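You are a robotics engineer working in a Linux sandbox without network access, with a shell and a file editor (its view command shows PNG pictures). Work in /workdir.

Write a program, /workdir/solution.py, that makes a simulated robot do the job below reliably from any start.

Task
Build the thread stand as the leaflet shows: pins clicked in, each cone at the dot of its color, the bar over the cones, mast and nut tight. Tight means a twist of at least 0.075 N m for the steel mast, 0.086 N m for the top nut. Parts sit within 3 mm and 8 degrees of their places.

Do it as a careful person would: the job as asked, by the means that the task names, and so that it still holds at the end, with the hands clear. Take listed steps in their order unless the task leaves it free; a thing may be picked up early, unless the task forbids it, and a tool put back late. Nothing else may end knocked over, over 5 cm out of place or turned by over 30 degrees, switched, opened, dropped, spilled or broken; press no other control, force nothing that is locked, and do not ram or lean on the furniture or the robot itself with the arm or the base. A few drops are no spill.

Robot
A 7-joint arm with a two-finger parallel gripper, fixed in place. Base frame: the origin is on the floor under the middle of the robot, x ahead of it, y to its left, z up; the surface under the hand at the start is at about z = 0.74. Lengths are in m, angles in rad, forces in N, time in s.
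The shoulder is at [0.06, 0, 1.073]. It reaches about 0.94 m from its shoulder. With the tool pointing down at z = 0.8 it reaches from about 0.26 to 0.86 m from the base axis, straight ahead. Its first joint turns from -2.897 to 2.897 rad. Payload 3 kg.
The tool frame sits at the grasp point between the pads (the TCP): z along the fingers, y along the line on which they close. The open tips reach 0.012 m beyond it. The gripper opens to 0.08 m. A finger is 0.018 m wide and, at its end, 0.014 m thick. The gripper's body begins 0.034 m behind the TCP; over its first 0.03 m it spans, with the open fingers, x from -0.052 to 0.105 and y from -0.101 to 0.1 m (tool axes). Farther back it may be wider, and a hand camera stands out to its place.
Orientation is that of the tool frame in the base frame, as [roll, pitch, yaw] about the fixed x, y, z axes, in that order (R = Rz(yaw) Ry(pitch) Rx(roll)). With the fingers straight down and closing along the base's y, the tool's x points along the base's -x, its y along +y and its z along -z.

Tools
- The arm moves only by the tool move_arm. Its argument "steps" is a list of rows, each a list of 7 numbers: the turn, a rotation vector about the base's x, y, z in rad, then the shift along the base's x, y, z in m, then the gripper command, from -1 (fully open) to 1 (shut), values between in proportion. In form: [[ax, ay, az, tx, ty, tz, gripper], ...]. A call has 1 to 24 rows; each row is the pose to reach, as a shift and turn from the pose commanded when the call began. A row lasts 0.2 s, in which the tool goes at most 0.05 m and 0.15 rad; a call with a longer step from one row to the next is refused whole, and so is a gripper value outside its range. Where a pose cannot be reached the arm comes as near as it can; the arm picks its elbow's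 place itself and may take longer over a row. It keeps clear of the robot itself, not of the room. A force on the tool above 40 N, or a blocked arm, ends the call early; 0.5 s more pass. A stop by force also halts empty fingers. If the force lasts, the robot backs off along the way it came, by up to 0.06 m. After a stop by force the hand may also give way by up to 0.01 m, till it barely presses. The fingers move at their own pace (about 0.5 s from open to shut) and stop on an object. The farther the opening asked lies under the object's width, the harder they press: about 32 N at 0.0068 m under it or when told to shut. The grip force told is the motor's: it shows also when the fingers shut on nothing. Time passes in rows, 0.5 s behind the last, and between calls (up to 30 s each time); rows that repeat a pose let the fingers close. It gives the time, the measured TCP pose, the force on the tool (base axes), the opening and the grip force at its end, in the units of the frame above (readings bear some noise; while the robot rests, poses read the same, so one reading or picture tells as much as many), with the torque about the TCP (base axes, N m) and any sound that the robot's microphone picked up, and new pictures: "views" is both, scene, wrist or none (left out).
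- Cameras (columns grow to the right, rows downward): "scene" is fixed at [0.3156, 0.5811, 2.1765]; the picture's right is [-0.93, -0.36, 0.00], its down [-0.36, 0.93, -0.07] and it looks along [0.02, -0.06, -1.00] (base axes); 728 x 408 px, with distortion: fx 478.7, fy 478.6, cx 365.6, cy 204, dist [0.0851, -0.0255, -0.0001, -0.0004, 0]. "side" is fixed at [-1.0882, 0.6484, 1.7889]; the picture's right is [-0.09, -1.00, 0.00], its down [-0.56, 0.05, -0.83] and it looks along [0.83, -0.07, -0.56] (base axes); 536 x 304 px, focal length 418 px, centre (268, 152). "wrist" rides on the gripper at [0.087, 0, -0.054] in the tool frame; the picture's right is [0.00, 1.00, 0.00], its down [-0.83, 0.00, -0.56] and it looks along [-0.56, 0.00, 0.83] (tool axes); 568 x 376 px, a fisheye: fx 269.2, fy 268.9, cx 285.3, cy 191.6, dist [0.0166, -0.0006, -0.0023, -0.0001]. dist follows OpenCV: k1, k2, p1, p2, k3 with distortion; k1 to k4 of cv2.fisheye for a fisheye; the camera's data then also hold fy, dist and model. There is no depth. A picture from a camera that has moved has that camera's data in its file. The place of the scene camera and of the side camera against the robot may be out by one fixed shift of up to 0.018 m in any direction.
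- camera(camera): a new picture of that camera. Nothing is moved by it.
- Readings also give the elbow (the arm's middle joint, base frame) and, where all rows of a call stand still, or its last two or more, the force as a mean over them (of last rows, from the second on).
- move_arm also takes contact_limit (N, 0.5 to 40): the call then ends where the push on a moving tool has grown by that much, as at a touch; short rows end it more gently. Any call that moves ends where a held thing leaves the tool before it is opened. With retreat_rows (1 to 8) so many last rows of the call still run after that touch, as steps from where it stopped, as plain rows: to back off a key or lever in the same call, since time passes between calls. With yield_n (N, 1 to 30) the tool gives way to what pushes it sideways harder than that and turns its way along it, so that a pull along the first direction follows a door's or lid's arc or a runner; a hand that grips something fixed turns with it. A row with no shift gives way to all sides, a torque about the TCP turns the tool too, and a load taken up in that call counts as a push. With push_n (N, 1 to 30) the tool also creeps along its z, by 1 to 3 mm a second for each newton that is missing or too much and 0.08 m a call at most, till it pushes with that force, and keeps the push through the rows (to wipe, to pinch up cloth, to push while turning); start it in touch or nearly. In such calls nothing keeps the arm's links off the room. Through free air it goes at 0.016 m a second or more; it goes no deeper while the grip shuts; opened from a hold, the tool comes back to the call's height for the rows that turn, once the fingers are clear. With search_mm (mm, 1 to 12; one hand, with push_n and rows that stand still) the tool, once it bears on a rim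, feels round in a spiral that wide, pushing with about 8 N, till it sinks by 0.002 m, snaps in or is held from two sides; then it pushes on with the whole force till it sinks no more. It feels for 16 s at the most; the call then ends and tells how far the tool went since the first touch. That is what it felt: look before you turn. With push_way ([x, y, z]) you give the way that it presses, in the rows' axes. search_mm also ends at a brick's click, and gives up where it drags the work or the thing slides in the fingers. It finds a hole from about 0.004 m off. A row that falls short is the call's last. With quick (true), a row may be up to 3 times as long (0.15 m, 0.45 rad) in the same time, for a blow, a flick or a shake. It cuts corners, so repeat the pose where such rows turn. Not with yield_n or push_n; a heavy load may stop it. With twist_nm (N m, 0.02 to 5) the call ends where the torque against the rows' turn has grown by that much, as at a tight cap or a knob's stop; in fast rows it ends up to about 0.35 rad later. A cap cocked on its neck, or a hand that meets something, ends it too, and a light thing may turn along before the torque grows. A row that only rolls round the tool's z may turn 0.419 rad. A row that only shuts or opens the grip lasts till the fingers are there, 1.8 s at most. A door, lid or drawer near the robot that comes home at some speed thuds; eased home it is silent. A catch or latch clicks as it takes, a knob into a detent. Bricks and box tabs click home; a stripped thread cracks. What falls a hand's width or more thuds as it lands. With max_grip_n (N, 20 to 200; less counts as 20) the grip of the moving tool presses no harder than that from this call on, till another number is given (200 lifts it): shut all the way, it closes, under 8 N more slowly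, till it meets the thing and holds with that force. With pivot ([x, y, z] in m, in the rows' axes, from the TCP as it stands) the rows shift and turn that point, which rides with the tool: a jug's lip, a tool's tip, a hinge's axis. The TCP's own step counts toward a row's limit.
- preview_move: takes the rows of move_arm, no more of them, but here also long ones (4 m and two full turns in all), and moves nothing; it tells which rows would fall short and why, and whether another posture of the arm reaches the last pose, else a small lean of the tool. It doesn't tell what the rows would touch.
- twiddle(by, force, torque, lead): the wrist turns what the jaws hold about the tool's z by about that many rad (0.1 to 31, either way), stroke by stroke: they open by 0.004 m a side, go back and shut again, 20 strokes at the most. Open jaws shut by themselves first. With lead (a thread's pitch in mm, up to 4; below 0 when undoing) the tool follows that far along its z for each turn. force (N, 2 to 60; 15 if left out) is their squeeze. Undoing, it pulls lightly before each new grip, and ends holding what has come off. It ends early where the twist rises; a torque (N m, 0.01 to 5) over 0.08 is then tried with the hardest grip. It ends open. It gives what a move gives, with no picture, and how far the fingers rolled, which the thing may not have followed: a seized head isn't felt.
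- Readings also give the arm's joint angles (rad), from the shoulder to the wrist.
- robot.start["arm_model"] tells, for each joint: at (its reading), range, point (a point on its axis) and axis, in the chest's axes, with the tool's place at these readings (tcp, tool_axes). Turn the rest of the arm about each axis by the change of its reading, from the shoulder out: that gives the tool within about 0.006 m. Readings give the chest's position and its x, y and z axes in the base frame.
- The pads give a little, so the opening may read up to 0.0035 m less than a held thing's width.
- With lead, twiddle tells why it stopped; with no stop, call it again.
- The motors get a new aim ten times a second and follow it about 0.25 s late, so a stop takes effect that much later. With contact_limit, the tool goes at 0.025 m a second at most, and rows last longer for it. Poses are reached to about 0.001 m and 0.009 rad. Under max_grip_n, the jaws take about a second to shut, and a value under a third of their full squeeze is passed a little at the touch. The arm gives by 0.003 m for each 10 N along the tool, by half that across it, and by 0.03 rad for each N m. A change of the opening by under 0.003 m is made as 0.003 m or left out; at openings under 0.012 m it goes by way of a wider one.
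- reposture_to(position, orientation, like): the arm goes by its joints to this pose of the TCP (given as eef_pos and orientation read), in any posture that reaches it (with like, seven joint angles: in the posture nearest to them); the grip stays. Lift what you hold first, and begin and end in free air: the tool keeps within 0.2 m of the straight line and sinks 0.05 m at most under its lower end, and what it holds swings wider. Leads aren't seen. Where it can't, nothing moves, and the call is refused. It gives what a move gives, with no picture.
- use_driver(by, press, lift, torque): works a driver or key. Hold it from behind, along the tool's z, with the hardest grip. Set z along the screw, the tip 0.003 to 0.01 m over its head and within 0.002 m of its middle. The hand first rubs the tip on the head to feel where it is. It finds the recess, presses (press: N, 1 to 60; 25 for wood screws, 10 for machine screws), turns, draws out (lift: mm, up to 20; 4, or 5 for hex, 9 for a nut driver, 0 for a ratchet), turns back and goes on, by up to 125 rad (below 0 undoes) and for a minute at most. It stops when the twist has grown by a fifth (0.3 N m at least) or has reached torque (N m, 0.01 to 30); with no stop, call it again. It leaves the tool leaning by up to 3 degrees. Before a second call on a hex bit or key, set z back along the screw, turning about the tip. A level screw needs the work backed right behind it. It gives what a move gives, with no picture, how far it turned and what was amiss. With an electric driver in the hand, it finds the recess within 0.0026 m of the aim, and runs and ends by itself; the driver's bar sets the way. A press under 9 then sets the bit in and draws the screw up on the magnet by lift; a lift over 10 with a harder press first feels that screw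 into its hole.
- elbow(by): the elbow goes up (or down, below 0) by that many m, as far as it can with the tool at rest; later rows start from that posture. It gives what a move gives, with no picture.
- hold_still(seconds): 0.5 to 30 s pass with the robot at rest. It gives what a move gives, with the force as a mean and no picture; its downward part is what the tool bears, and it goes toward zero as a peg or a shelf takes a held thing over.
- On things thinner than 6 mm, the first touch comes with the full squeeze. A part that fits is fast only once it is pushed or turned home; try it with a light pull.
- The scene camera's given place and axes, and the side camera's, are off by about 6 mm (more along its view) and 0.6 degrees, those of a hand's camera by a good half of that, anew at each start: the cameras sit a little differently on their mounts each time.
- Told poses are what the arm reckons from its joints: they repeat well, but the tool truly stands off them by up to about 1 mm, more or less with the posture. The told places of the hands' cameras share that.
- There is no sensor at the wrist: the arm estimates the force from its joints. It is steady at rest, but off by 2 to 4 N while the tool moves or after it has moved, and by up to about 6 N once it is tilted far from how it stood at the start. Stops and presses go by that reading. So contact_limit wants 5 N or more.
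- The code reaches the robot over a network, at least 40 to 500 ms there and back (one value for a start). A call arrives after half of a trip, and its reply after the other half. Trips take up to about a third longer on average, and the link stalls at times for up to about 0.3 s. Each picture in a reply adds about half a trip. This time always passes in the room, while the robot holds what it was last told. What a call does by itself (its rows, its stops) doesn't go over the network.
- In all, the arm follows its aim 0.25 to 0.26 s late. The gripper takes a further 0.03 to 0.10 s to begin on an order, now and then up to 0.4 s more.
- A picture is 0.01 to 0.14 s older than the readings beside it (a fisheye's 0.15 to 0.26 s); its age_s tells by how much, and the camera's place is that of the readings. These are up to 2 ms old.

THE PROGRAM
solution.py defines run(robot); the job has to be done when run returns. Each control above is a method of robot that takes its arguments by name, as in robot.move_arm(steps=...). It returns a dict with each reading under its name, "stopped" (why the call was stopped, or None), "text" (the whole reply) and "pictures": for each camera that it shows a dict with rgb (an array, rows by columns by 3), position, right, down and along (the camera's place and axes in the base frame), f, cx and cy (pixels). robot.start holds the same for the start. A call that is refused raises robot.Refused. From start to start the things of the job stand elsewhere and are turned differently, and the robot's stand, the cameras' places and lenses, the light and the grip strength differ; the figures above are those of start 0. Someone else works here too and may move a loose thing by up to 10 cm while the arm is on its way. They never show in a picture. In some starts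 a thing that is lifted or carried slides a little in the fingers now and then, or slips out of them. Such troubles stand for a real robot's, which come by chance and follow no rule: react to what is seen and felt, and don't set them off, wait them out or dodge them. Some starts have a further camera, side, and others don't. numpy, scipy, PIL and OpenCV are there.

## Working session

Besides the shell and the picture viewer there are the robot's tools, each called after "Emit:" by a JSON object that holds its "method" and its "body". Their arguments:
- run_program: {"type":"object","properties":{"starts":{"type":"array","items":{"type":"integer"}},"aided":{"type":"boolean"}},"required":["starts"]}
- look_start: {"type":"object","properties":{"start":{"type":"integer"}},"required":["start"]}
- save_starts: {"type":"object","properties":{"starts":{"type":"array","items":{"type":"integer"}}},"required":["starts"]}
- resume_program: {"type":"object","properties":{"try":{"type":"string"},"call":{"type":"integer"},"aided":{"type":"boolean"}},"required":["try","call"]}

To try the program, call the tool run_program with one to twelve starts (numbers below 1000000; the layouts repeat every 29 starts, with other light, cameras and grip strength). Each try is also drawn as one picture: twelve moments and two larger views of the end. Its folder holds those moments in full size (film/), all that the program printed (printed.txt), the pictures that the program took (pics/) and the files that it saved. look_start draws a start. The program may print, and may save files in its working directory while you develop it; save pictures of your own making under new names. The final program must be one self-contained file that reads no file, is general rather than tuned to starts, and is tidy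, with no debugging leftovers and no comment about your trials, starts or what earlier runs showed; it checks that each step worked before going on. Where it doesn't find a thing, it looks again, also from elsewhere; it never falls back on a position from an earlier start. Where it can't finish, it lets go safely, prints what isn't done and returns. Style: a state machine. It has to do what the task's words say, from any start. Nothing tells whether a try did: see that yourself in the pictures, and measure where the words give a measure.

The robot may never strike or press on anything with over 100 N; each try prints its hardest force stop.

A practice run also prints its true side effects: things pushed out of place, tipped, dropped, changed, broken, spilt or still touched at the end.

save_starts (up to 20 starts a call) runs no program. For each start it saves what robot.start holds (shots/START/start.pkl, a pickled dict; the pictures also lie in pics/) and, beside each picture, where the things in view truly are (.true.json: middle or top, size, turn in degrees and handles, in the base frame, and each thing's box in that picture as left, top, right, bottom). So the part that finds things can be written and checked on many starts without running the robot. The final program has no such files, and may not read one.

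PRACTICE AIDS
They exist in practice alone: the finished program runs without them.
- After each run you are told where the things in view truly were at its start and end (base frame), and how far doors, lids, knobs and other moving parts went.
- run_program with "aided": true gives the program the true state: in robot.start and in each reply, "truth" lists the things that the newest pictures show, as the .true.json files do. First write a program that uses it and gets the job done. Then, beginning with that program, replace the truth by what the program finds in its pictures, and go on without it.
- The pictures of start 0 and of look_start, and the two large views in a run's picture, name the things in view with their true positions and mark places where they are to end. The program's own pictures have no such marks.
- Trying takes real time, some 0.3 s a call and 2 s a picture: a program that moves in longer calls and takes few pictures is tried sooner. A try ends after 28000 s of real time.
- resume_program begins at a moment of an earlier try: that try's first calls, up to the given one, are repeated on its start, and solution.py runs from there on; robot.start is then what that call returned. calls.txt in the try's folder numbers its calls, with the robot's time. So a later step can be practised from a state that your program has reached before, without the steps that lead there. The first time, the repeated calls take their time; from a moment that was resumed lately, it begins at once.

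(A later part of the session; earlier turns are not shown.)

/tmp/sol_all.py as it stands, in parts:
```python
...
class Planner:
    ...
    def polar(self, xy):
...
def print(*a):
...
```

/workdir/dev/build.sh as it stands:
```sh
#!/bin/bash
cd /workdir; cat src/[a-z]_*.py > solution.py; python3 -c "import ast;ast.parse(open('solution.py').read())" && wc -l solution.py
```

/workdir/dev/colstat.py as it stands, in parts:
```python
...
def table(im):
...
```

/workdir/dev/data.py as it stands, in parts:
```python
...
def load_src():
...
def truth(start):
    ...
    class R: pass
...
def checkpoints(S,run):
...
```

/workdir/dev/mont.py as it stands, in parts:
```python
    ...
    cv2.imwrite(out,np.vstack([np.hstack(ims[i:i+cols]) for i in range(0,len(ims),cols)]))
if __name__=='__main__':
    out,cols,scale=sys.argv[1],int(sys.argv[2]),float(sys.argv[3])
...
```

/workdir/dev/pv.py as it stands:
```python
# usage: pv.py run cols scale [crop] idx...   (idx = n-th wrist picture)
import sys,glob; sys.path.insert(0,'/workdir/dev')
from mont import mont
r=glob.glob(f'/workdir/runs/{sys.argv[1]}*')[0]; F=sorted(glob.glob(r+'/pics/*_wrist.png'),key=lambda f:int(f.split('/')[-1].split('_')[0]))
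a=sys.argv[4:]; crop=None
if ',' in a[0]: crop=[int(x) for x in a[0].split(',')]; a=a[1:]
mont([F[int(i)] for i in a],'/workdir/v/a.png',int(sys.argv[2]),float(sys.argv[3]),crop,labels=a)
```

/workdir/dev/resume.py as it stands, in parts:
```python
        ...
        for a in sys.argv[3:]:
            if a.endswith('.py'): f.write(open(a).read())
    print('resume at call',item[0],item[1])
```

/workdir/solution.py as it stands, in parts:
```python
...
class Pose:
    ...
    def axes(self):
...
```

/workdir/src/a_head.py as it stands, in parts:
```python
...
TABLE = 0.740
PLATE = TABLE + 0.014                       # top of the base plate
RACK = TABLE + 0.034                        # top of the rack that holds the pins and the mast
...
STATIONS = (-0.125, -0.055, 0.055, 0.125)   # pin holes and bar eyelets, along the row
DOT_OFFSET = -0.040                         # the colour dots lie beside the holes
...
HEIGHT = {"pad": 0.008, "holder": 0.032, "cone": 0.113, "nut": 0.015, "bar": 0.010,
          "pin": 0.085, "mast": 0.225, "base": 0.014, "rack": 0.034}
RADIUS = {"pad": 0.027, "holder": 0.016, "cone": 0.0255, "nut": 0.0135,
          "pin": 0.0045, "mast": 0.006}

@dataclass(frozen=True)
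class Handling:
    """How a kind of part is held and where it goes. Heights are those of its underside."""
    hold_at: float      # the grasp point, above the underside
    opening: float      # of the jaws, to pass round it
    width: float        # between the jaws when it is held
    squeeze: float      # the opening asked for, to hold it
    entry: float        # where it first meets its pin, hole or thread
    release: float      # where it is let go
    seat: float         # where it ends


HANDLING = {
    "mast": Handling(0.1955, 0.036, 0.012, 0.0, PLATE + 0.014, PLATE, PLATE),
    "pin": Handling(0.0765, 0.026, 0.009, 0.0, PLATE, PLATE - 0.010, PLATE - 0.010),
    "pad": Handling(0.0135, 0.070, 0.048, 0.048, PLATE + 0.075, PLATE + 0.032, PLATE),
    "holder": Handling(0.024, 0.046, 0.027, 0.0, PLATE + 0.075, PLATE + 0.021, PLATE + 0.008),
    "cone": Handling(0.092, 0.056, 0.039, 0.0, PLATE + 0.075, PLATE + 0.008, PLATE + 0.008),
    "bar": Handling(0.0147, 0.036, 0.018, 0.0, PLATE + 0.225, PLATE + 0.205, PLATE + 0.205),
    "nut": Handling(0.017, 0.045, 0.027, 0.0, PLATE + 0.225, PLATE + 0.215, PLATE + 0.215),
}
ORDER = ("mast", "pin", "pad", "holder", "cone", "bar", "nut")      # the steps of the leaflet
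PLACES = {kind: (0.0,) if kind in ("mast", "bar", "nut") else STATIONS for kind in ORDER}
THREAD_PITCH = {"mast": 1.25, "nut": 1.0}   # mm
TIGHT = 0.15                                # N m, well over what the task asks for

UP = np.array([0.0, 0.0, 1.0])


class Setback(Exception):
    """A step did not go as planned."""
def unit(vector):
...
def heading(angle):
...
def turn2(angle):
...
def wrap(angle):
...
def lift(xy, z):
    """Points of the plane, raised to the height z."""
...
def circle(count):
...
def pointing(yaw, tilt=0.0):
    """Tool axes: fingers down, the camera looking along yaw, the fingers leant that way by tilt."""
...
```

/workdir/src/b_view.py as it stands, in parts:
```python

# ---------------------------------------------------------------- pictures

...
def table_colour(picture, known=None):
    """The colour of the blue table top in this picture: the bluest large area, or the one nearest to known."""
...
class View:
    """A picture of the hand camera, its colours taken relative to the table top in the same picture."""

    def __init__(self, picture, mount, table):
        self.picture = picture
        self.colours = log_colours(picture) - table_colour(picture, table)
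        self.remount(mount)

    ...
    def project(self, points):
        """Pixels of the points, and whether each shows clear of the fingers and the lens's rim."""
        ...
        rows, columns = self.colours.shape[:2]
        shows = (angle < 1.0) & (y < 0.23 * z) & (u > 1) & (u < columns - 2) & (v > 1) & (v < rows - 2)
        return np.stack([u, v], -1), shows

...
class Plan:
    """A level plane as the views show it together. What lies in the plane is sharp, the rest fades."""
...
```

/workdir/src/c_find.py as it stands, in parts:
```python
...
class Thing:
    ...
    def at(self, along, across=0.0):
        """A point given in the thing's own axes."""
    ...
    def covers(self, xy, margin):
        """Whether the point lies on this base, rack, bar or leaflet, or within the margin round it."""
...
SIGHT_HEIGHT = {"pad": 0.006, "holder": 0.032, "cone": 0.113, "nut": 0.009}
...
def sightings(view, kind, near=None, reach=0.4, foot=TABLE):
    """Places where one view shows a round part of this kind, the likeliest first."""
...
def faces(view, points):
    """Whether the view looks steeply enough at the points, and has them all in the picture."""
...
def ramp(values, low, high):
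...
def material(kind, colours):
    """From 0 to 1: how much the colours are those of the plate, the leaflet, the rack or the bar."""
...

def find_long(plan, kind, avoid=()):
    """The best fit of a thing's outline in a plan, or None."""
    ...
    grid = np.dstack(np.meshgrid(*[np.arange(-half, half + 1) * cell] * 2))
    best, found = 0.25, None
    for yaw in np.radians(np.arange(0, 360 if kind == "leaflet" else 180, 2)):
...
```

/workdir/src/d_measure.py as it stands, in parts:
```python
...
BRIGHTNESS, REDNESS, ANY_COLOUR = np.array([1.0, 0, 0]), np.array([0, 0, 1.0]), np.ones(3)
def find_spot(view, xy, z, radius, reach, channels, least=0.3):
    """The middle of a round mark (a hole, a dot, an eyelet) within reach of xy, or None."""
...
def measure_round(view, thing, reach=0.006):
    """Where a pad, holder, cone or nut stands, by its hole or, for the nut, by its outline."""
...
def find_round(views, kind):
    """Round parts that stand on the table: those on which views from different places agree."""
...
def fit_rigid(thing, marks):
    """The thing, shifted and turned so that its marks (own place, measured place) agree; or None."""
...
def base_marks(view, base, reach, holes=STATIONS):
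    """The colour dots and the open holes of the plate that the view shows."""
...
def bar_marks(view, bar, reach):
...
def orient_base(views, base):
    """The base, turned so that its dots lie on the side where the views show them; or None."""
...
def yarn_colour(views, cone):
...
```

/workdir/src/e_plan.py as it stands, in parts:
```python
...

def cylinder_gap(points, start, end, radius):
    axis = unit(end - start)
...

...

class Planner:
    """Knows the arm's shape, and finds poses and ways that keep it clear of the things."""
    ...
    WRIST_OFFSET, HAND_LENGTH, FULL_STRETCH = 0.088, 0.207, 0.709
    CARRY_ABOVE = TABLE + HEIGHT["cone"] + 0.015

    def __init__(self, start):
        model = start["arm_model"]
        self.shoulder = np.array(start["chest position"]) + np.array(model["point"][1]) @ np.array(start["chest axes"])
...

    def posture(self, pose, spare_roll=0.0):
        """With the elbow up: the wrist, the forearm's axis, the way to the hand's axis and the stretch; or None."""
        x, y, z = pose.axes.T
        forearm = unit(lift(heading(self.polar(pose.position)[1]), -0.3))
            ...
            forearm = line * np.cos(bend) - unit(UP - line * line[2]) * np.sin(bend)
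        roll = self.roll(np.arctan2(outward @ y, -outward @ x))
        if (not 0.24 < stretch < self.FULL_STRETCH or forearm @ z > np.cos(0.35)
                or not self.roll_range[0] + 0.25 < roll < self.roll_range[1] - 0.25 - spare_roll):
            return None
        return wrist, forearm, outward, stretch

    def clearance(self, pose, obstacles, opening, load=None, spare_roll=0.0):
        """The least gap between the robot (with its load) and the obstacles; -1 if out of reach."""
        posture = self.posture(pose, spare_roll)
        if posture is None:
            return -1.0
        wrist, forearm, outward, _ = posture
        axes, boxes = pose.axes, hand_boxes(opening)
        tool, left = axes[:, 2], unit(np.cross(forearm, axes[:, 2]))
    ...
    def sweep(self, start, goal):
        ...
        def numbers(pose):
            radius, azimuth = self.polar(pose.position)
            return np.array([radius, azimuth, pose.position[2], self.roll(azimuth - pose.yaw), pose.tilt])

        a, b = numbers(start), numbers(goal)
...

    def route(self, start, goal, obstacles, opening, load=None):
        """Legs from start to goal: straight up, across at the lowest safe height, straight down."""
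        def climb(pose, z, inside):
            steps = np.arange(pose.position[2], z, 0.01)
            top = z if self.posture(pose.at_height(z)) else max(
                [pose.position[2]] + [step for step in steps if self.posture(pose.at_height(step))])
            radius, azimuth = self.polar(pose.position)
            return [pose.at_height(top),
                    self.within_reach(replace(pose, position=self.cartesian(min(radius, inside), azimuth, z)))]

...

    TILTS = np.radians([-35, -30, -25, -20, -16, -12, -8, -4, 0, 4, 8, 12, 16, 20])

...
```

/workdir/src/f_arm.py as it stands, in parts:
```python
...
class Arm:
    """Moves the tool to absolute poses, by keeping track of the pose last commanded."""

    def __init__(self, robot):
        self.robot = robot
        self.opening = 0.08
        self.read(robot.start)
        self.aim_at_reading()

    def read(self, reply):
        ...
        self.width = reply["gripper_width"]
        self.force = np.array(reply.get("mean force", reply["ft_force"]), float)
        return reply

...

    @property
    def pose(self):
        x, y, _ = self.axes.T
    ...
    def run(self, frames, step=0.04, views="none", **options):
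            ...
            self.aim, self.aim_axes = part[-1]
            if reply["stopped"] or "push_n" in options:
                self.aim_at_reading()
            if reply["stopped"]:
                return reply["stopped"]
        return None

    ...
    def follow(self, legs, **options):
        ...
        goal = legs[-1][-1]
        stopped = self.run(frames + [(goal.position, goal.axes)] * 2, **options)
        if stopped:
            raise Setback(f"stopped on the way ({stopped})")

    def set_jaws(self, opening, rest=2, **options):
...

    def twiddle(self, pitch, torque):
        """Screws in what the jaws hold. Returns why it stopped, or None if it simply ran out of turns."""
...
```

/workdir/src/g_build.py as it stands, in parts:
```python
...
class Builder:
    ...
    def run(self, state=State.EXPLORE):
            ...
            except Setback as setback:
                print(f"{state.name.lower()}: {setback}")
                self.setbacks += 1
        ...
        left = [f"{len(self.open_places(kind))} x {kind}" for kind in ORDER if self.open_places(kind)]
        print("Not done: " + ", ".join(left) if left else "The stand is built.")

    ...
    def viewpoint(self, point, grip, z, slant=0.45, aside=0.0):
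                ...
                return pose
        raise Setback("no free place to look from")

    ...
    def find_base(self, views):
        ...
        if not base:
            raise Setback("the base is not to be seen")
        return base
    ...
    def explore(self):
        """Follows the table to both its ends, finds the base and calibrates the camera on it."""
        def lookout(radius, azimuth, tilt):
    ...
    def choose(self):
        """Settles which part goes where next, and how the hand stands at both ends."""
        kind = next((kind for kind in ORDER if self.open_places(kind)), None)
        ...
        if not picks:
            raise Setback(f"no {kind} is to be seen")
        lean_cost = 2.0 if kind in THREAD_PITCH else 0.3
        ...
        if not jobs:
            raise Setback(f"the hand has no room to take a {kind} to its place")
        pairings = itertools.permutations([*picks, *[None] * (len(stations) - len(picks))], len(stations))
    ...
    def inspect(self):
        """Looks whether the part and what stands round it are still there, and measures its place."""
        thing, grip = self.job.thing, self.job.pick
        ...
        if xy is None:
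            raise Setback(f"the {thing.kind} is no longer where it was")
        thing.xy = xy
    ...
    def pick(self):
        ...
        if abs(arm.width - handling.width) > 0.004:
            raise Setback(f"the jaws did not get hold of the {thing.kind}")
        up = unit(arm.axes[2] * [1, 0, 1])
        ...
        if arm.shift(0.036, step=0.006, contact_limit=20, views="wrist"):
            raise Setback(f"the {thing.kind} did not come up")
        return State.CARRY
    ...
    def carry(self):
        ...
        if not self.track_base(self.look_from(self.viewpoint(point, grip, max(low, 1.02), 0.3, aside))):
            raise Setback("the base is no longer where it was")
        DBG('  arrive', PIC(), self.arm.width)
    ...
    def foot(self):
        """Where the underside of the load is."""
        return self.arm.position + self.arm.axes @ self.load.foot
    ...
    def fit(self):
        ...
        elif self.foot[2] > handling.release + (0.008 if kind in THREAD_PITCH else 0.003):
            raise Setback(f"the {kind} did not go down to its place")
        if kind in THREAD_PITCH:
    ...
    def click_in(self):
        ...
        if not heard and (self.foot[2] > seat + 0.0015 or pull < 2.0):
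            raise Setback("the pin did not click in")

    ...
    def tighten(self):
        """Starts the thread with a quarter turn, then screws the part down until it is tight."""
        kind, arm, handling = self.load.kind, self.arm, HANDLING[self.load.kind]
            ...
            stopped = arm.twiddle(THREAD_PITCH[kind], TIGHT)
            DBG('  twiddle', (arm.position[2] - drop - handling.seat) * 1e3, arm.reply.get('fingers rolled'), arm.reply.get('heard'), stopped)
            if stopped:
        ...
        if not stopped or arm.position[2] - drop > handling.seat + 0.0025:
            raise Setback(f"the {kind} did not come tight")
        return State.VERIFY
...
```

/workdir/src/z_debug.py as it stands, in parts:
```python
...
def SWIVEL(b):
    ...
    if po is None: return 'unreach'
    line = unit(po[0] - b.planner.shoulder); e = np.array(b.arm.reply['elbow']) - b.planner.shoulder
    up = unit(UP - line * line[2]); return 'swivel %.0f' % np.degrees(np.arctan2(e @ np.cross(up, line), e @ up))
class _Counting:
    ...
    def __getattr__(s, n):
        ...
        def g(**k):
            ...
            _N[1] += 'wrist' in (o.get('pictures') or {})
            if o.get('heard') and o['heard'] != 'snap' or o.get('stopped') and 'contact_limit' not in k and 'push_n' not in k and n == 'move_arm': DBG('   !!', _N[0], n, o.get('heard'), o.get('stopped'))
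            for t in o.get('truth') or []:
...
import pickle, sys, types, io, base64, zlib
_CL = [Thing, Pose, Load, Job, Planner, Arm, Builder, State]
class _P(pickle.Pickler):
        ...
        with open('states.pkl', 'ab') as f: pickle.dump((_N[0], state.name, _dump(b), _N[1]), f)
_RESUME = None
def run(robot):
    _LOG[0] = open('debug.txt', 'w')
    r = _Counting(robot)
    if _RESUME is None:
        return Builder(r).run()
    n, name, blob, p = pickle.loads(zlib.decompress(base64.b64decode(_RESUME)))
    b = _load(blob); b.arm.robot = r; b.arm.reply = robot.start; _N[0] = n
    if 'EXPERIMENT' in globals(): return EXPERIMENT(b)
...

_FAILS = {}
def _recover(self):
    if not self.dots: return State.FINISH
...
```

View /workdir/v/a.png

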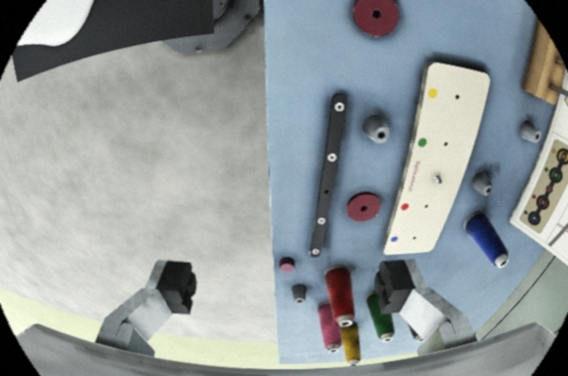

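```bash
cd /workdir; python3 - <<'E'
s=open('src/f_arm.py').read()
s=s.replace('''            if reply["stopped"] or "push_n" in options:
                self.aim_at_reading()
            if reply["stopped"]:
                return reply["stopped"]
''','''            stopped = reply["stopped"] or ("push_n" not in options and self.astray() and "the arm fell short")
            if stopped or "push_n" in options:
                self.aim_at_reading()
            if stopped:
                return stopped
''')
s=s.replace('''    @property
    def pose(self):''','''    def astray(self):
        turn = Rotation.from_matrix(self.aim_axes @ self.axes.T).magnitude()
        return np.linalg.norm(self.aim - self.position) > 0.012 or turn > 0.08

    @property
    def pose(self):''')
open('src/f_arm.py','w').write(s)
s=open('src/z_debug.py').read()
s=s.replace('''            if o.get('heard') and''','''            if 'short' in o['text'] or 'left the tool' in o['text'] and 'contact_limit' in k: DBG('   !!', _N[0], n, o['text'][:330].replace('\\n', ' | '))
            if _N[0] >= _UNTIL: raise _Stop()
            if o.get('heard') and''')
s=s.replace('''_RESUME = None
def run(robot):
''','''_RESUME = None
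_UNTIL = 1e9
class _Stop(Exception): pass
def run(robot):
    try: _run(robot)
    except _Stop: pass
def _run(robot):
''')
open('src/z_debug.py','w').write(s)
s=open('dev/resume.py').read()
s=s.replace('''            if a.endswith('.py')''','''            if a.startswith('until='): f.write(f'_UNTIL = {a[6:]}\\n')
            if a.endswith('.py')''')
open('dev/resume.py','w').write(s)
E
dev/build.sh; echo "_UNTIL = 14" >> solution.py
```

```text
1448 solution.py
```

Emit:
{"method": "run_program", "body": {"starts": [28]}}

```text
start 28: the program ran to its end; ended at 18 s after 7 calls; force stops 0; side effects: none; picture: runs/020_start28/film.png
truly, at the start (base frame, m): thread stand base middle [0.35, 0.54, 0.754], turned 0.0 degrees; felt pad middle [0.412, 0.435, 0.744], turned 177.0 degrees; cone holder middle [0.258, 0.716, 0.756], turned 120.0 degrees; yellow thread cone middle [0.808, 0.476, 0.796], turned 147.0 degrees; felt pad middle [0.044, 0.383, 0.744], turned -16.0 degrees; cone holder middle [0.28, 0.43, 0.756], turned -169.0 degrees; green thread cone middle [0.668, 0.517, 0.796], turned 30.0 degrees; felt pad middle [0.137, 0.417, 0.744], turned -81.0 degrees; cone holder middle [0.362, 0.643, 0.756], turned 174.0 degrees; red thread cone middle [0.576, 0.413, 0.796], turned -3.0 degrees; felt pad middle [-0.086, 0.559, 0.744], turned -72.0 degrees; cone holder middle [0.626, 0.341, 0.756], turned 38.0 degrees; blue thread cone middle [0.454, 0.676, 0.796], turned 141.0 degrees; thread guide bar middle [0.378, 0.372, 0.745], turned -3.0 degrees; spool pin middle [0.172, 0.708, 0.788], turned -5.0 degrees; spool pin middle [0.13, 0.712, 0.788], turned -5.0 degrees
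truly, at the end (base frame, m): thread stand base middle [0.35, 0.54, 0.754], turned 0.0 degrees; felt pad middle [0.412, 0.435, 0.744], turned 177.0 degrees; cone holder middle [0.258, 0.716, 0.756], turned 120.0 degrees; yellow thread cone middle [0.808, 0.476, 0.796], turned 147.0 degrees; felt pad middle [0.044, 0.383, 0.744], turned -16.0 degrees; cone holder middle [0.28, 0.43, 0.756], turned -169.0 degrees; green thread cone middle [0.668, 0.517, 0.796], turned 30.0 degrees; felt pad middle [0.137, 0.417, 0.744], turned -81.0 degrees; cone holder middle [0.362, 0.643, 0.756], turned 174.0 degrees; red thread cone middle [0.576, 0.413, 0.796], turned -3.0 degrees; felt pad middle [-0.086, 0.559, 0.744], turned -72.0 degrees; cone holder middle [0.626, 0.341, 0.756], turned 38.0 degrees; blue thread cone middle [0.454, 0.676, 0.796], turned 141.0 degrees; thread guide bar middle [0.378, 0.372, 0.745], turned -3.0 degrees; spool pin middle [0.172, 0.708, 0.788], turned -5.0 degrees; spool pin middle [0.13, 0.712, 0.788], turned -5.0 degrees
explore: stopped on the way (the arm fell short)
finish: stopped on the way (the arm fell short)
Not done: 1 x mast, 4 x pin, 4 x pad, 4 x holder, 4 x cone, 1 x bar, 1 x nut
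```

```bash
cd /workdir; cat runs/020*/debug.txt | cut -c1-420; python3 dev/resume.py 019_start3 92 PICK until=97
```

```text
   !! 6 move_arm time_s: 16.3 | eef_pos: [-0.1755, 0.3948, 1.1198] | orientation: [-3.138, -0.151, -1.037] | ft_force: [-1.3, 0.8, -1.0] | moment: [-0.16, -0.23, 0.07] | gripper_width: 0.08 | grasp_force: 0.1 | joint angles: [2.704, -0.244, -0.546, 2.143, -0.12, 1.361, 0.108] | elbow: [0.0848, 0.0351, 1.3969] | out of reach, approached as far as the arm can: row 
>>> c6/p5 explore: stopped on the way (the arm fell short)
   !! 7 move_arm time_s: 17.5 | eef_pos: [-0.165, 0.3775, 1.1206] | orientation: [3.138, -0.07, -1.036] | ft_force: [-1.3, 0.5, 1.2] | moment: [-0.01, -0.14, -0.01] | gripper_width: 0.08 | grasp_force: 0.1 | joint angles: [2.763, -0.389, -0.583, 2.265, -0.208, 1.283, 0.185] | elbow: [0.129, 0.021, 1.391] | out of reach, approached as far as the arm can: row 2 (ro
>>> c7/p6 finish: stopped on the way (the arm fell short)
>>> c7/p6 Not done: 1 x mast, 4 x pin, 4 x pad, 4 x holder, 4 x cone, 1 x bar, 1 x nut
1448 solution.py
resume at call 86 PICK
```

Emit:
{"method": "resume_program", "body": {"try": "019_start3", "call": 86}}

```text
start 3: the program ran to its end; ended at 346 s after 11 calls; force stops 0; side effects: none; picture: runs/021_start3/film.png
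truly, at the start (base frame, m): thread stand base middle [0.346, 0.417, 0.754], turned -45.0 degrees; felt pad middle [-0.005, 0.517, 0.744], turned 145.0 degrees; cone holder middle [0.421, 0.562, 0.756], turned 132.0 degrees; yellow thread cone middle [0.546, 0.273, 0.796], turned -81.0 degrees; felt pad middle [0.103, 0.528, 0.744], turned -124.0 degrees; cone holder middle [0.273, 0.355, 0.756], turned 123.0 degrees; green thread cone middle [0.491, 0.205, 0.796], turned 43.0 degrees; felt pad middle [-0.094, 0.578, 0.744], turned 123.0 degrees; cone holder middle [0.442, 0.467, 0.756], turned -110.0 degrees; red thread cone middle [0.413, 0.136, 0.796], turned 165.0 degrees; felt pad middle [0.118, 0.711, 0.744], turned -74.0 degrees; cone holder middle [0.334, 0.565, 0.756], turned -137.0 degrees; blue thread cone middle [0.583, 0.362, 0.796], turned -141.0 degrees; thread guide bar middle [0.256, 0.305, 0.745], turned 133.0 degrees; spool pin middle [0.319, 0.658, 0.788], turned -41.0 degrees; spool pin middle [0.287, 0.685, 0.788], turned -41.0 degrees
truly, at the end (base frame, m): thread stand base middle [0.346, 0.417, 0.754], turned -45.0 degrees; felt pad middle [-0.005, 0.517, 0.744], turned 145.0 degrees; cone holder middle [0.421, 0.562, 0.756], turned 132.0 degrees; yellow thread cone middle [0.546, 0.273, 0.796], turned -81.0 degrees; felt pad middle [0.103, 0.528, 0.744], turned -124.0 degrees; cone holder middle [0.273, 0.355, 0.756], turned 123.0 degrees; green thread cone middle [0.491, 0.205, 0.796], turned 43.0 degrees; felt pad middle [-0.094, 0.578, 0.744], turned 123.0 degrees; cone holder middle [0.442, 0.467, 0.756], turned -110.0 degrees; red thread cone middle [0.413, 0.136, 0.796], turned 165.0 degrees; felt pad middle [0.118, 0.711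, 0.744], turned -74.0 degrees; cone holder middle [0.334, 0.565, 0.756], turned -137.0 degrees; blue thread cone middle [0.583, 0.362, 0.796], turned -141.0 degrees; thread guide bar middle [0.256, 0.305, 0.745], turned 133.0 degrees; spool pin middle [0.308, 0.457, 0.787], turned 85.0 degrees; spool pin middle [0.287, 0.684, 0.788], turned -41.0 degrees
pick: the pin did not come up
```

```bash
cd /workdir; cat runs/021*/debug.txt | cut -c1-420; ls runs/021*/pics | wc -l; python3 dev/pv.py 021 3 0.9 0 1 2 3; python3 - <<'E'
import sys; sys.path.insert(0,'dev')
from data import *
S=load_src()
for r in ('019_start11','019_start3'):
  L=[]
  for n,name,B,p in checkpoints(S,r):
    q=np.array(B.arm.reply['joint angles'])
    if name in('PICK','FIT'): L.append(f"{q[0]-B.planner.polar(B.arm.position)[1]:.1f}/{q[2]:.1f}")
  print(*L)
print(np.round(pickle.load(open('shots/0/start.pkl','rb'))['arm_model']['range'],2).tolist())
E
```

```text
  at [-0.96  0.05 -0.1 ] swivel 2
  grip 0.0087 37.2 c93/p1
   !! 94 move_arm time_s: 342.2 | eef_pos: [0.2217, 0.7403, 0.8588] | orientation: [3.14, -0.145, -0.534] | ft_force: [-0.5, 0.6, -1.2] | moment: [0.02, -0.12, -0.1] | gripper_width: 0.0 | grasp_force: 26.9 | joint angles: [1.401, 0.958, -0.028, 1.133, -0.126, 1.107, -1.161] | elbow: [0.114, 0.3011, 1.187] | joints allow a turn about the tool's z of: [3.491, -2.61
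>>> c94/p2 pick: the pin did not come up
  lost c95/p3
8
0.0/-0.1 0.3/-0.3 0.0/0.1 0.1/-0.0 -0.2/0.2 -0.1/0.0 -0.1/0.2 -0.0/0.0 -0.1/0.1 0.2/-0.2 -0.1/0.1 -0.0/0.0 -0.0/0.0 -0.1/0.0 -0.0/0.0 -0.1/0.1 0.2/-0.2 -0.1/0.1 -0.0/0.1 0.2/-0.2 0.0/-0.0 -0.1/0.2 0.2/-0.1 -0.1/0.2 0.0/-0.0 0.2/-0.3 0.2/-0.2 0.3/-0.3 0.2/-0.4 0.2/-0.3 -0.0/0.0 0.2/-0.3 -0.1/0.1 -0.2/0.1 -0.2/0.2 0.1/-0.1 -0.1/0.1
0.3/-0.5 0.7/-0.7 -0.4/0.3 -0.1/0.2 0.1/-0.0 0.2/-0.3 0.4/-0.3 0.2/-0.2 0.4/-0.4 0.3/-0.3 0.5/-0.5 -0.1/0.1 0.2/-0.2 0.2/-0.2 0.0/-0.0 0.5/-0.4 0.2/-0.3 0.4/-0.3 0.2/-0.3 0.5/-0.5 0.2/-0.3 0.3/-0.3 0.4/-0.4 0.6/-0.6 0.7/-0.8 0.5/-0.5 0.7/-0.6 0.4/-0.4 0.5/-0.5 0.3/-0.3 0.5/-0.5 0.5/-0.5 0.3/-0.2 0.4/-0.3 0.3/-0.2 0.3/-0.3 0.2/-0.2
[[-2.86, 2.86], [-1.73, 1.73], [-2.86, 2.86], [0.1, 3.04], [-2.86, 2.86], [-0.58, 3.12], [-3.65, 2.08]]Traceback (most recent call last):
  File "/workdir/dev/pv.py", line 7, in <module>
    mont([F[int(i)] for i in a],'/workdir/v/a.png',int(sys.argv[2]),float(sys.argv[3]),crop,labels=a)
          ~^^^^^^^^
IndexError: list index out of range
```

View /workdir/v/a.png

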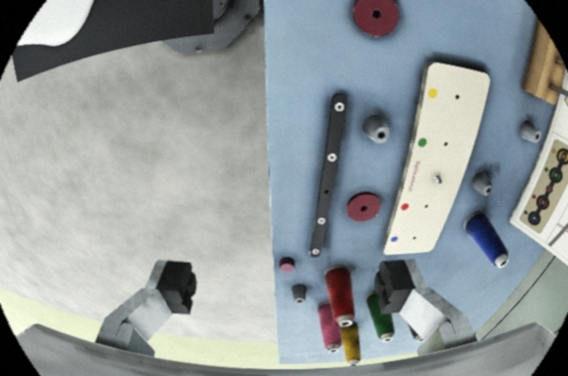

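```bash
cd /workdir; ls runs/021*/pics; python3 dev/pv.py 021 3 0.9 0 1 2; python3 dev/resume.py 019_start4 248 PICK until=263
```

```text
119_wrist.json
119_wrist.png
120_wrist.json
120_wrist.png
121_scene.json
121_scene.png
121_wrist.json
121_wrist.png
1448 solution.py
resume at call 241 PICK
```

View /workdir/v/a.png

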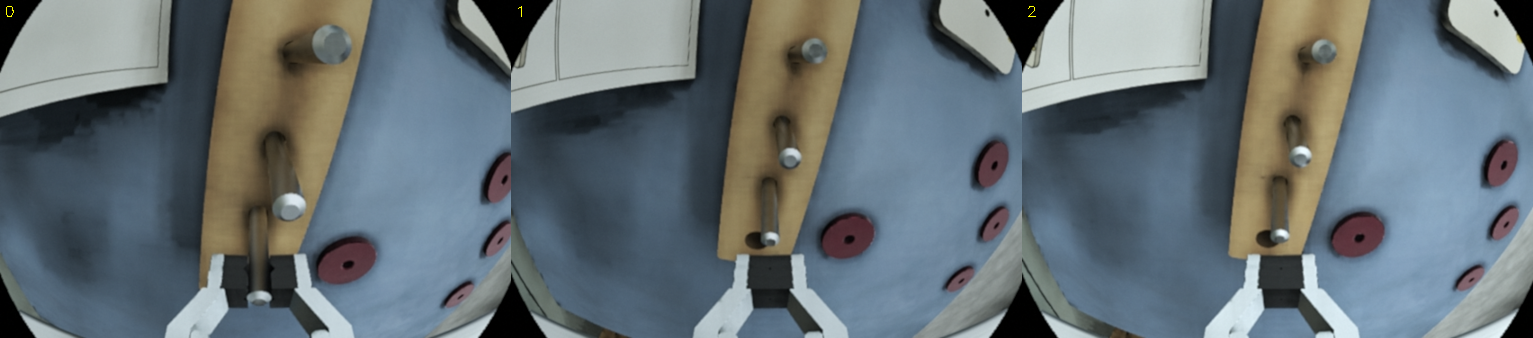

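Emit:
{"method": "resume_program", "body": {"try": "019_start4", "call": 241}}

```text
start 4: the program ran to its end; ended at 759 s after 22 calls; force stops 0; side effects: none; picture: runs/022_start4/film.png
truly, at the start (base frame, m): thread stand base middle [0.402, 0.423, 0.754], turned -44.0 degrees; felt pad middle [0.178, 0.559, 0.744], turned -154.0 degrees; cone holder middle [0.523, 0.608, 0.756], turned -133.0 degrees; yellow thread cone middle [0.67, 0.086, 0.796], turned -125.0 degrees; felt pad middle [-0.006, 0.644, 0.744], turned 152.0 degrees; cone holder middle [0.473, 0.507, 0.756], turned -93.0 degrees; green thread cone middle [0.592, 0.252, 0.796], turned -59.0 degrees; felt pad middle [0.061, 0.543, 0.744], turned 8.0 degrees; cone holder middle [0.297, 0.385, 0.756], turned -75.0 degrees; red thread cone middle [0.509, 0.201, 0.796], turned -65.0 degrees; felt pad middle [0.114, 0.683, 0.744], turned 96.0 degrees; cone holder middle [0.552, 0.461, 0.756], turned -71.0 degrees; blue thread cone middle [0.679, 0.411, 0.796], turned -9.0 degrees; thread guide bar middle [0.225, 0.348, 0.745], turned 128.0 degrees; spool pin middle [0.405, 0.649, 0.788], turned -51.0 degrees; spool pin middle [0.379, 0.682, 0.788], turned -51.0 degrees
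truly, at the end (base frame, m): thread stand base middle [0.402, 0.423, 0.754], turned -44.0 degrees; felt pad middle [0.491, 0.335, 0.758], turned 60.0 degrees; cone holder middle [0.523, 0.608, 0.756], turned -133.0 degrees; yellow thread cone middle [0.67, 0.086, 0.796], turned -125.0 degrees; felt pad middle [0.442, 0.385, 0.758], turned 27.0 degrees; cone holder middle [0.473, 0.507, 0.756], turned -93.0 degrees; green thread cone middle [0.592, 0.252, 0.796], turned -59.0 degrees; felt pad middle [0.362, 0.462, 0.758], turned 73.0 degrees; cone holder middle [0.297, 0.385, 0.756], turned -75.0 degrees; red thread cone middle [0.509, 0.201, 0.796], turned -65.0 degrees; felt pad middle [0.312, 0.511, 0.758], turned 80.0 degrees; cone holder middle [0.552, 0.461, 0.756], turned -71.0 degrees; blue thread cone middle [0.679, 0.411, 0.796], turned -9.0 degrees; thread guide bar middle [0.225, 0.348, 0.745], turned 128.0 degrees; spool pin middle [0.362, 0.461, 0.787], turned 77.0 degrees; spool pin middle [0.441, 0.384, 0.787], turned 17.0 degrees
```

```bash
cd /workdir; cat runs/022*/debug.txt | cut -c1-100; python3 dev/pv.py 022 5 1.0 140,60,430,376 0 1 2 3 4; for k in mast pin cone bar nut; do echo $k $(cat runs/019*/debug.txt runs/01[78]*/debug.txt| awk -v k=$k '/^==/{c=$2} /lowered/&&c==k{gsub(/[\]\[]/," ");printf "%.1f ", $4}'); done
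```

```text
  at [-0.02  0.38 -0.05] swivel 1
   !! 247 move_arm None stopped in row 2: the held thing left the tool; the commanded pose is now th
  grip 0.0477 2.4 c249/p1
  base 2 None [[0.2, 0.2], [0.2, 0.1]]
  arrive c252/p3 0.0477
  base 2 None [[-0.1, -0.2], [-0.0, -0.3]]
  over [-0.73 -0.28  2.3 ] swivel 10
  lowered [-0.53 -0.28 -0.1 ] False
  base 2 None [[-0.1, 0.1], [-0.0, 0.0]]
  verify [-0.14 -0.06]
  done c262/p5 748.8
== holder -0.055 from [0.3  0.39] r 0.45 tilt -8 merit 0.56 rel -28 -> 119
mast 5.0 5.0 5.1 5.2 4.7 5.1 5.1
pin 4.6 4.5 4.9 5.5 4.2 4.8 5.4 5.3 5.1 5.1 4.1 5.6 5.1 9.9 5.5 9.8 4.6 4.2 4.5 4.0 4.9 4.7
cone -2.9 -0.2 -0.1 -0.6 -0.2 -3.2 0.1 -0.3 -0.5 -0.2 -0.7 -0.2 -0.5 -0.3 -0.3 -0.3 -0.3 -0.6 0.1 0.2 -0.5 0.2 -2.5 -0.4 0.1 -0.2 -0.3 0.0 -0.1 -0.2 -0.5
bar 0.3 18.6 0.0 18.3 18.9 0.2 0.0
nut 5.8 6.2 6.1 6.2 6.3
```

View /workdir/v/a.png

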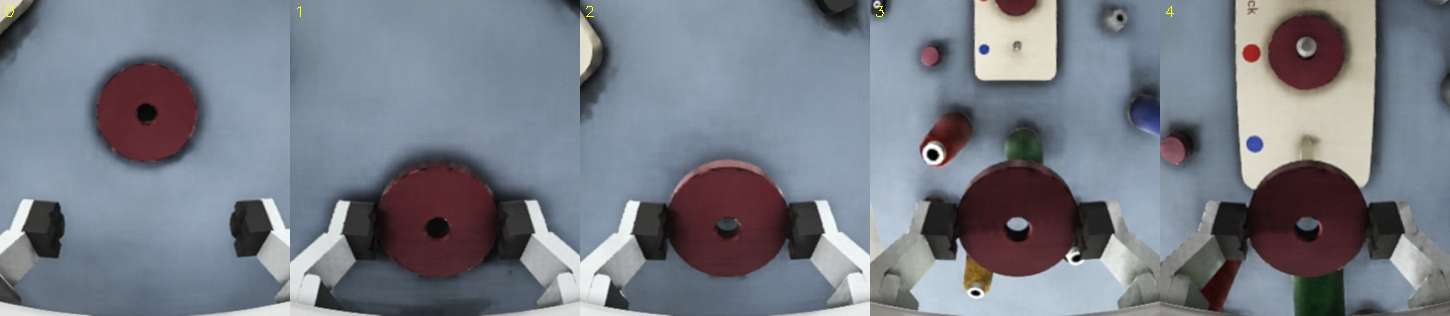

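```bash
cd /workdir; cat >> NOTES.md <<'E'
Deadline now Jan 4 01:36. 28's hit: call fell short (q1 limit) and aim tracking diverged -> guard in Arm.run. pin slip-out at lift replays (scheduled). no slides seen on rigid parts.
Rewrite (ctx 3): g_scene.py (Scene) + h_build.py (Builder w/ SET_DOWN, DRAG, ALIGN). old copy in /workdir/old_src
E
cp -r src old_src; python3 - <<'E'
import re
def sub(f,a,b):
    s=open(f).read(); assert s.count(a)==1,(f,a,s.count(a)); open(f,'w').write(s.replace(a,b))
H='src/a_head.py'
sub(H,'''THREAD_PITCH = {"mast": 1.25, "nut": 1.0}   # mm
''','''THREAD_PITCH = {"mast": 1.25, "nut": 1.0}   # mm
THREAD_LENGTH = 0.005                       # from the first touch until it is tight
''')
sub(H,'''UP = np.array([0.0, 0.0, 1.0])
''','''UP = np.array([0.0, 0.0, 1.0])
CAMERA_AT = np.array([0.087, 0.0, -0.054])  # the hand camera in the tool's frame, and its right, down, along
CAMERA_AXES = np.array([[0.0, 1.0, 0.0], [-0.83, 0.0, -0.56], [-0.56, 0.0, 0.83]])
''')
V='src/b_view.py'
sub(V,'''    def __init__(self, picture, mount, table):
        self.picture = picture
''','''    def __init__(self, picture, mount, table, gap=0.0):
        self.picture = picture
        self.gap = gap              # the free width between the fingers
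''')
sub(V,'''        shows = (angle < 1.0) & (y < 0.23 * z) & (u > 1) & (u < columns - 2) & (v > 1) & (v < rows - 2)
''','''        clear = (y < 0.23 * z) | ((y < 0.5 * z) & (np.abs(x) < 4 * self.gap * z))
        shows = (angle < 1.0) & clear & (u > 1) & (u < columns - 2) & (v > 1) & (v < rows - 2)
''')
D='src/d_measure.py'
s=open(D).read()
s+='''

def find_felt(views, known):
    """A pad that does not lie flat on the table: the reddest disc apart from the known things, or None."""
    best, found = 0.6, None
    for z in np.arange(TABLE + 0.008, RACK + 0.012, 0.006):
        plan = Plan(views, z)
        red = ramp(plan.colours[..., 2], 0.45, 0.7).astype(np.float32)
        for thing in known:
            centre = np.round((thing.xy - plan.corner) / plan.cell).astype(int)
            cv2.circle(red, centre.tolist(), round(RADIUS[thing.kind] / plan.cell), 0.0, -1)
        disc = cv2.getStructuringElement(cv2.MORPH_ELLIPSE, (25, 25)).astype(np.float32)
        _, score, _, (column, row) = cv2.minMaxLoc(cv2.filter2D(red, -1, disc / disc.sum()))
        if score > best:
            best, found = score, Thing("pad", plan.place(column, row), foot=max(z - HEIGHT["pad"], TABLE + 0.004))
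    return found


def felt_rows(views):
    """The first and last rows of the pictures that a held pad covers in all of them."""
    centre = int(views[0].picture["cx"])
    columns = np.r_[centre - 28:centre - 20, centre + 22:centre + 30]
    red = np.all([np.median(view.colours[:, columns, 2], 1) > 0.5 for view in views], 0)
    runs = np.flatnonzero(np.diff(np.r_[0, red, 0])).reshape(-1, 2)
    return max(runs, key=np.ptp, default=np.zeros(2, int))
'''
open(D,'w').write(s)
P='src/e_plan.py'
sub(P,'''    def posture(self, pose, spare_roll=0.0):
        """With the elbow up: the wrist, the forearm's axis, the way to the hand's axis and the stretch; or None."""
''','''    def posture(self, pose):
        """How the arm stands at the pose with its elbow up, or None if that is out of reach."""
''')
sub(P,'''        roll = self.roll(np.arctan2(outward @ y, -outward @ x))
        if (not 0.24 < stretch < self.FULL_STRETCH or forearm @ z > np.cos(0.35)
                or not self.roll_range[0] + 0.25 < roll < self.roll_range[1] - 0.25 - spare_roll):
            return None
        return wrist, forearm, outward, stretch

    def clearance(self, pose, obstacles, opening, load=None, spare_roll=0.0):
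        """The least gap between the robot (with its load) and the obstacles; -1 if out of reach."""
        posture = self.posture(pose, spare_roll)
        if posture is None:
            return -1.0
        wrist, forearm, outward, _ = posture
''','''        if not 0.24 < stretch < self.FULL_STRETCH or forearm @ z > np.cos(0.35):
            return None
        return Posture(wrist, forearm, outward, stretch, self.roll(np.arctan2(outward @ y, -outward @ x)))

    def suits(self, pose, spare_roll=0.0):
        """Whether the pose is in reach, with the last joint well inside its range."""
        posture = self.posture(pose)
        return bool(posture) and self.roll_range[0] + 0.3 < posture.roll < self.roll_range[1] - 0.4 - spare_roll

    def clearance(self, pose, obstacles, opening, load=None):
        """The least gap between the robot (with its load) and the obstacles; -1 if out of reach."""
        posture = self.posture(pose)
        if posture is None:
            return -1.0
        wrist, forearm, outward = posture.wrist, posture.forearm, posture.outward
''')
sub(P,'''class Planner:''','''@dataclass
class Posture:
    wrist: np.ndarray
    forearm: np.ndarray     # its axis
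    outward: np.ndarray     # from the wrist to the hand's axis
    stretch: float          # from the shoulder to the wrist
    roll: float             # of the last joint


def in_sight(camera, point, obstacles, margin=0.008):
    """Whether nothing stands between the camera and the point."""
    higher = obstacles[obstacles[:, 2] > point[2] + 0.005]
    return bool(np.all(cylinder_gap(higher[:, :3], point, camera, margin) > higher[:, 3]))


def would_see(pose, point, obstacles, load=None):
    """Whether the hand camera would have the point in plain view from the pose."""
    own = (point - pose.position) @ pose.axes
    x, y, z = CAMERA_AXES @ (own - CAMERA_AT)
    camera = pose.position + pose.axes @ CAMERA_AT
    return (abs(x) < 0.75 * z and -0.62 * z < y < 0.15 * z
            and np.linalg.norm((point - camera)[:2]) < camera[2] - point[2]
            and not (load and load.gap(np.linspace(CAMERA_AT, own, 40)).min() < 0.006)
            and in_sight(camera, point, obstacles))


class Planner:''')
s=open(P).read(); i=s.index('    TILTS = np.radians')
s=s[:i]+'''    def viewpoint(self, point, grip, z, slant, aside, obstacles, opening, load=None):
        """A free pose at height z or above, turned like the grip, whose camera faces the point; or None."""
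        camera = grip.axes @ CAMERA_AT
        back = (z + camera[2] - point[2]) * np.tan(slant + grip.tilt)
        xy = point[:2] - back * heading(grip.yaw) - camera[:2] + aside * grip.axes[:2, 1]
        for height in np.arange(z, z + 0.2, 0.02):
            pose = self.within_reach(replace(grip, position=lift(xy, height)))
            if pose and self.clearance(pose, obstacles, opening, load) > 0.012:
                return pose
        return None

    def merit(self, pose, obstacles, opening, headroom, spare_roll=0.0):
        """From 0 to 1: how freely the hand stands at the pose and can rise from it."""
        if not self.suits(pose, spare_roll) or not self.posture(pose.at_height(pose.position[2] + headroom)):
            return 0.0
        gap, posture = self.clearance(pose, obstacles, opening), self.posture(pose)
        comfort = 1 - 0.03 * abs(posture.roll + 0.4) - 0.3 * ramp(posture.stretch, 0.68, 0.71)
        return comfort * np.tanh(gap / 0.012) if gap > 0.002 else 0.0

    def grips(self, point, yaws, obstacles, opening, headroom, spare_roll=0.0):
        """For each tilt, the best way to stand at the point: (merit, pose)."""
        best = []
        for tilt in self.TILTS:
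            tips = TABLE + 0.0013 + 0.012 * np.cos(tilt) + 0.009 * abs(np.sin(tilt))
            poses = [Pose(lift(point[:2], max(point[2], tips)), yaw, tilt) for yaw in yaws]
            best.append(max(((self.merit(pose, obstacles, opening, headroom, spare_roll), pose) for pose in poses),
                            key=lambda option: option[0]))
        return best

    def stroke(self, point, shifts, obstacles):
        """The poses between which the shut fingertips best go from the point by one of the shifts, or None."""
        options = []
        for tilt, yaw in itertools.product(np.radians([12, 0, -12, -24, -32, -40, -47]), self.YAWS):
            start = Pose(point - pointing(yaw, tilt) @ fingertip(tilt), yaw, tilt)
            options.append((self.merit(start, obstacles, 0.0, 0.03) / (1 + abs(tilt)), start))
        options = sorted((option for option in options if option[0] > 0), key=lambda option: -option[0])
        for (_, start), shift in itertools.product(options[:12], shifts):
            way = [replace(start, position=start.position + share * shift) for share in np.linspace(0, 1, 7)]
            if all(self.merit(pose, obstacles, 0.0, 0.03) > 0 for pose in way):
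                return start, way[-1]
        return None
'''
s=s.replace('''    CARRY_ABOVE = TABLE + HEIGHT["cone"] + 0.015
''','''    CARRY_ABOVE = TABLE + HEIGHT["cone"] + 0.015
    TILTS = np.radians([-45, -40, -35, -30, -25, -20, -16, -12, -8, -4, 0, 4, 8, 12, 16, 20, 26])
    YAWS = np.radians(np.arange(0, 360, 10))
''')
s=s.replace('''@dataclass(frozen=True)
class Pose:''','''def fingertip(tilt):
    """The lowest point of the shut fingers, in the tool's frame."""
    return np.array([0.009 * np.sign(tilt), 0.0, 0.012])


@dataclass(frozen=True)
class Pose:''')
open(P,'w').write(s)
A='src/f_arm.py'
sub(A,'''    """Moves the tool to absolute poses, by keeping track of the pose last commanded."""
''','''    """Moves the tool to absolute poses, by keeping track of the pose last commanded."""

    FELL_SHORT = "the arm fell short"
''')
sub(A,'''        self.opening = 0.08
''','''        self.opening = 0.08
        self.sounds = ""
''')
sub(A,'''        self.force = np.array(reply.get("mean force", reply["ft_force"]), float)
''','''        self.joints = np.array(reply["joint angles"], float)
        self.sounds += str(reply.get("heard") or "")
''')
sub(A,'''    def astray(self):
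        turn = Rotation.from_matrix(self.aim_axes @ self.axes.T).magnitude()
        return np.linalg.norm(self.aim - self.position) > 0.012 or turn > 0.08
''','''    def astray(self):
        turn = Rotation.from_matrix(self.aim_axes @ self.axes.T).magnitude()
        return "out of reach" in self.reply["text"] or np.linalg.norm(self.aim - self.position) > 0.012 or turn > 0.08
''')
sub(A,'''self.astray() and "the arm fell short")''','''self.astray() and self.FELL_SHORT)''')
sub(A,'''        stopped = self.run(frames + [(goal.position, goal.axes)] * 2, **options)
        if stopped:
            raise Setback(f"stopped on the way ({stopped})")
''','''        return self.run(frames + [(goal.position, goal.axes)] * 2, **options)
''')
s=open(A).read(); i=s.index('    def twiddle(')
s=s[:i]+'''    def turn_about(self, xy, angle, **options):
        """Swings the tool round the upright line through xy."""
        centre = lift(xy, 0.0)
        turns = Rotation.from_rotvec(np.outer(np.linspace(0, angle, int(abs(angle) / 0.12) + 2)[1:], UP)).as_matrix()
        return self.run([(centre + turn @ (self.aim - centre), turn @ self.aim_axes) for turn in turns], **options)

    def twiddle(self, by, pitch):
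        """Screws what the jaws hold. Returns how far the fingers rolled, and whether it came tight."""
        reply = self.read(self.robot.twiddle(by=by, force=15, torque=TIGHT, lead=pitch * np.sign(by)))
        self.aim_at_reading()
        self.opening = self.width
        return abs(reply["fingers rolled"]), "torque asked for" in (reply["stopped"] or "")

    def raise_elbow(self):
        self.read(self.robot.elbow(by=0.3))

    def straighten(self, azimuth):
        """Brings the arm back into the upright plane at the azimuth; the tool stays where it is."""
        like = self.joints.copy()
        like[[0, 2, 4]] = azimuth, 0.0, 0.0
        try:
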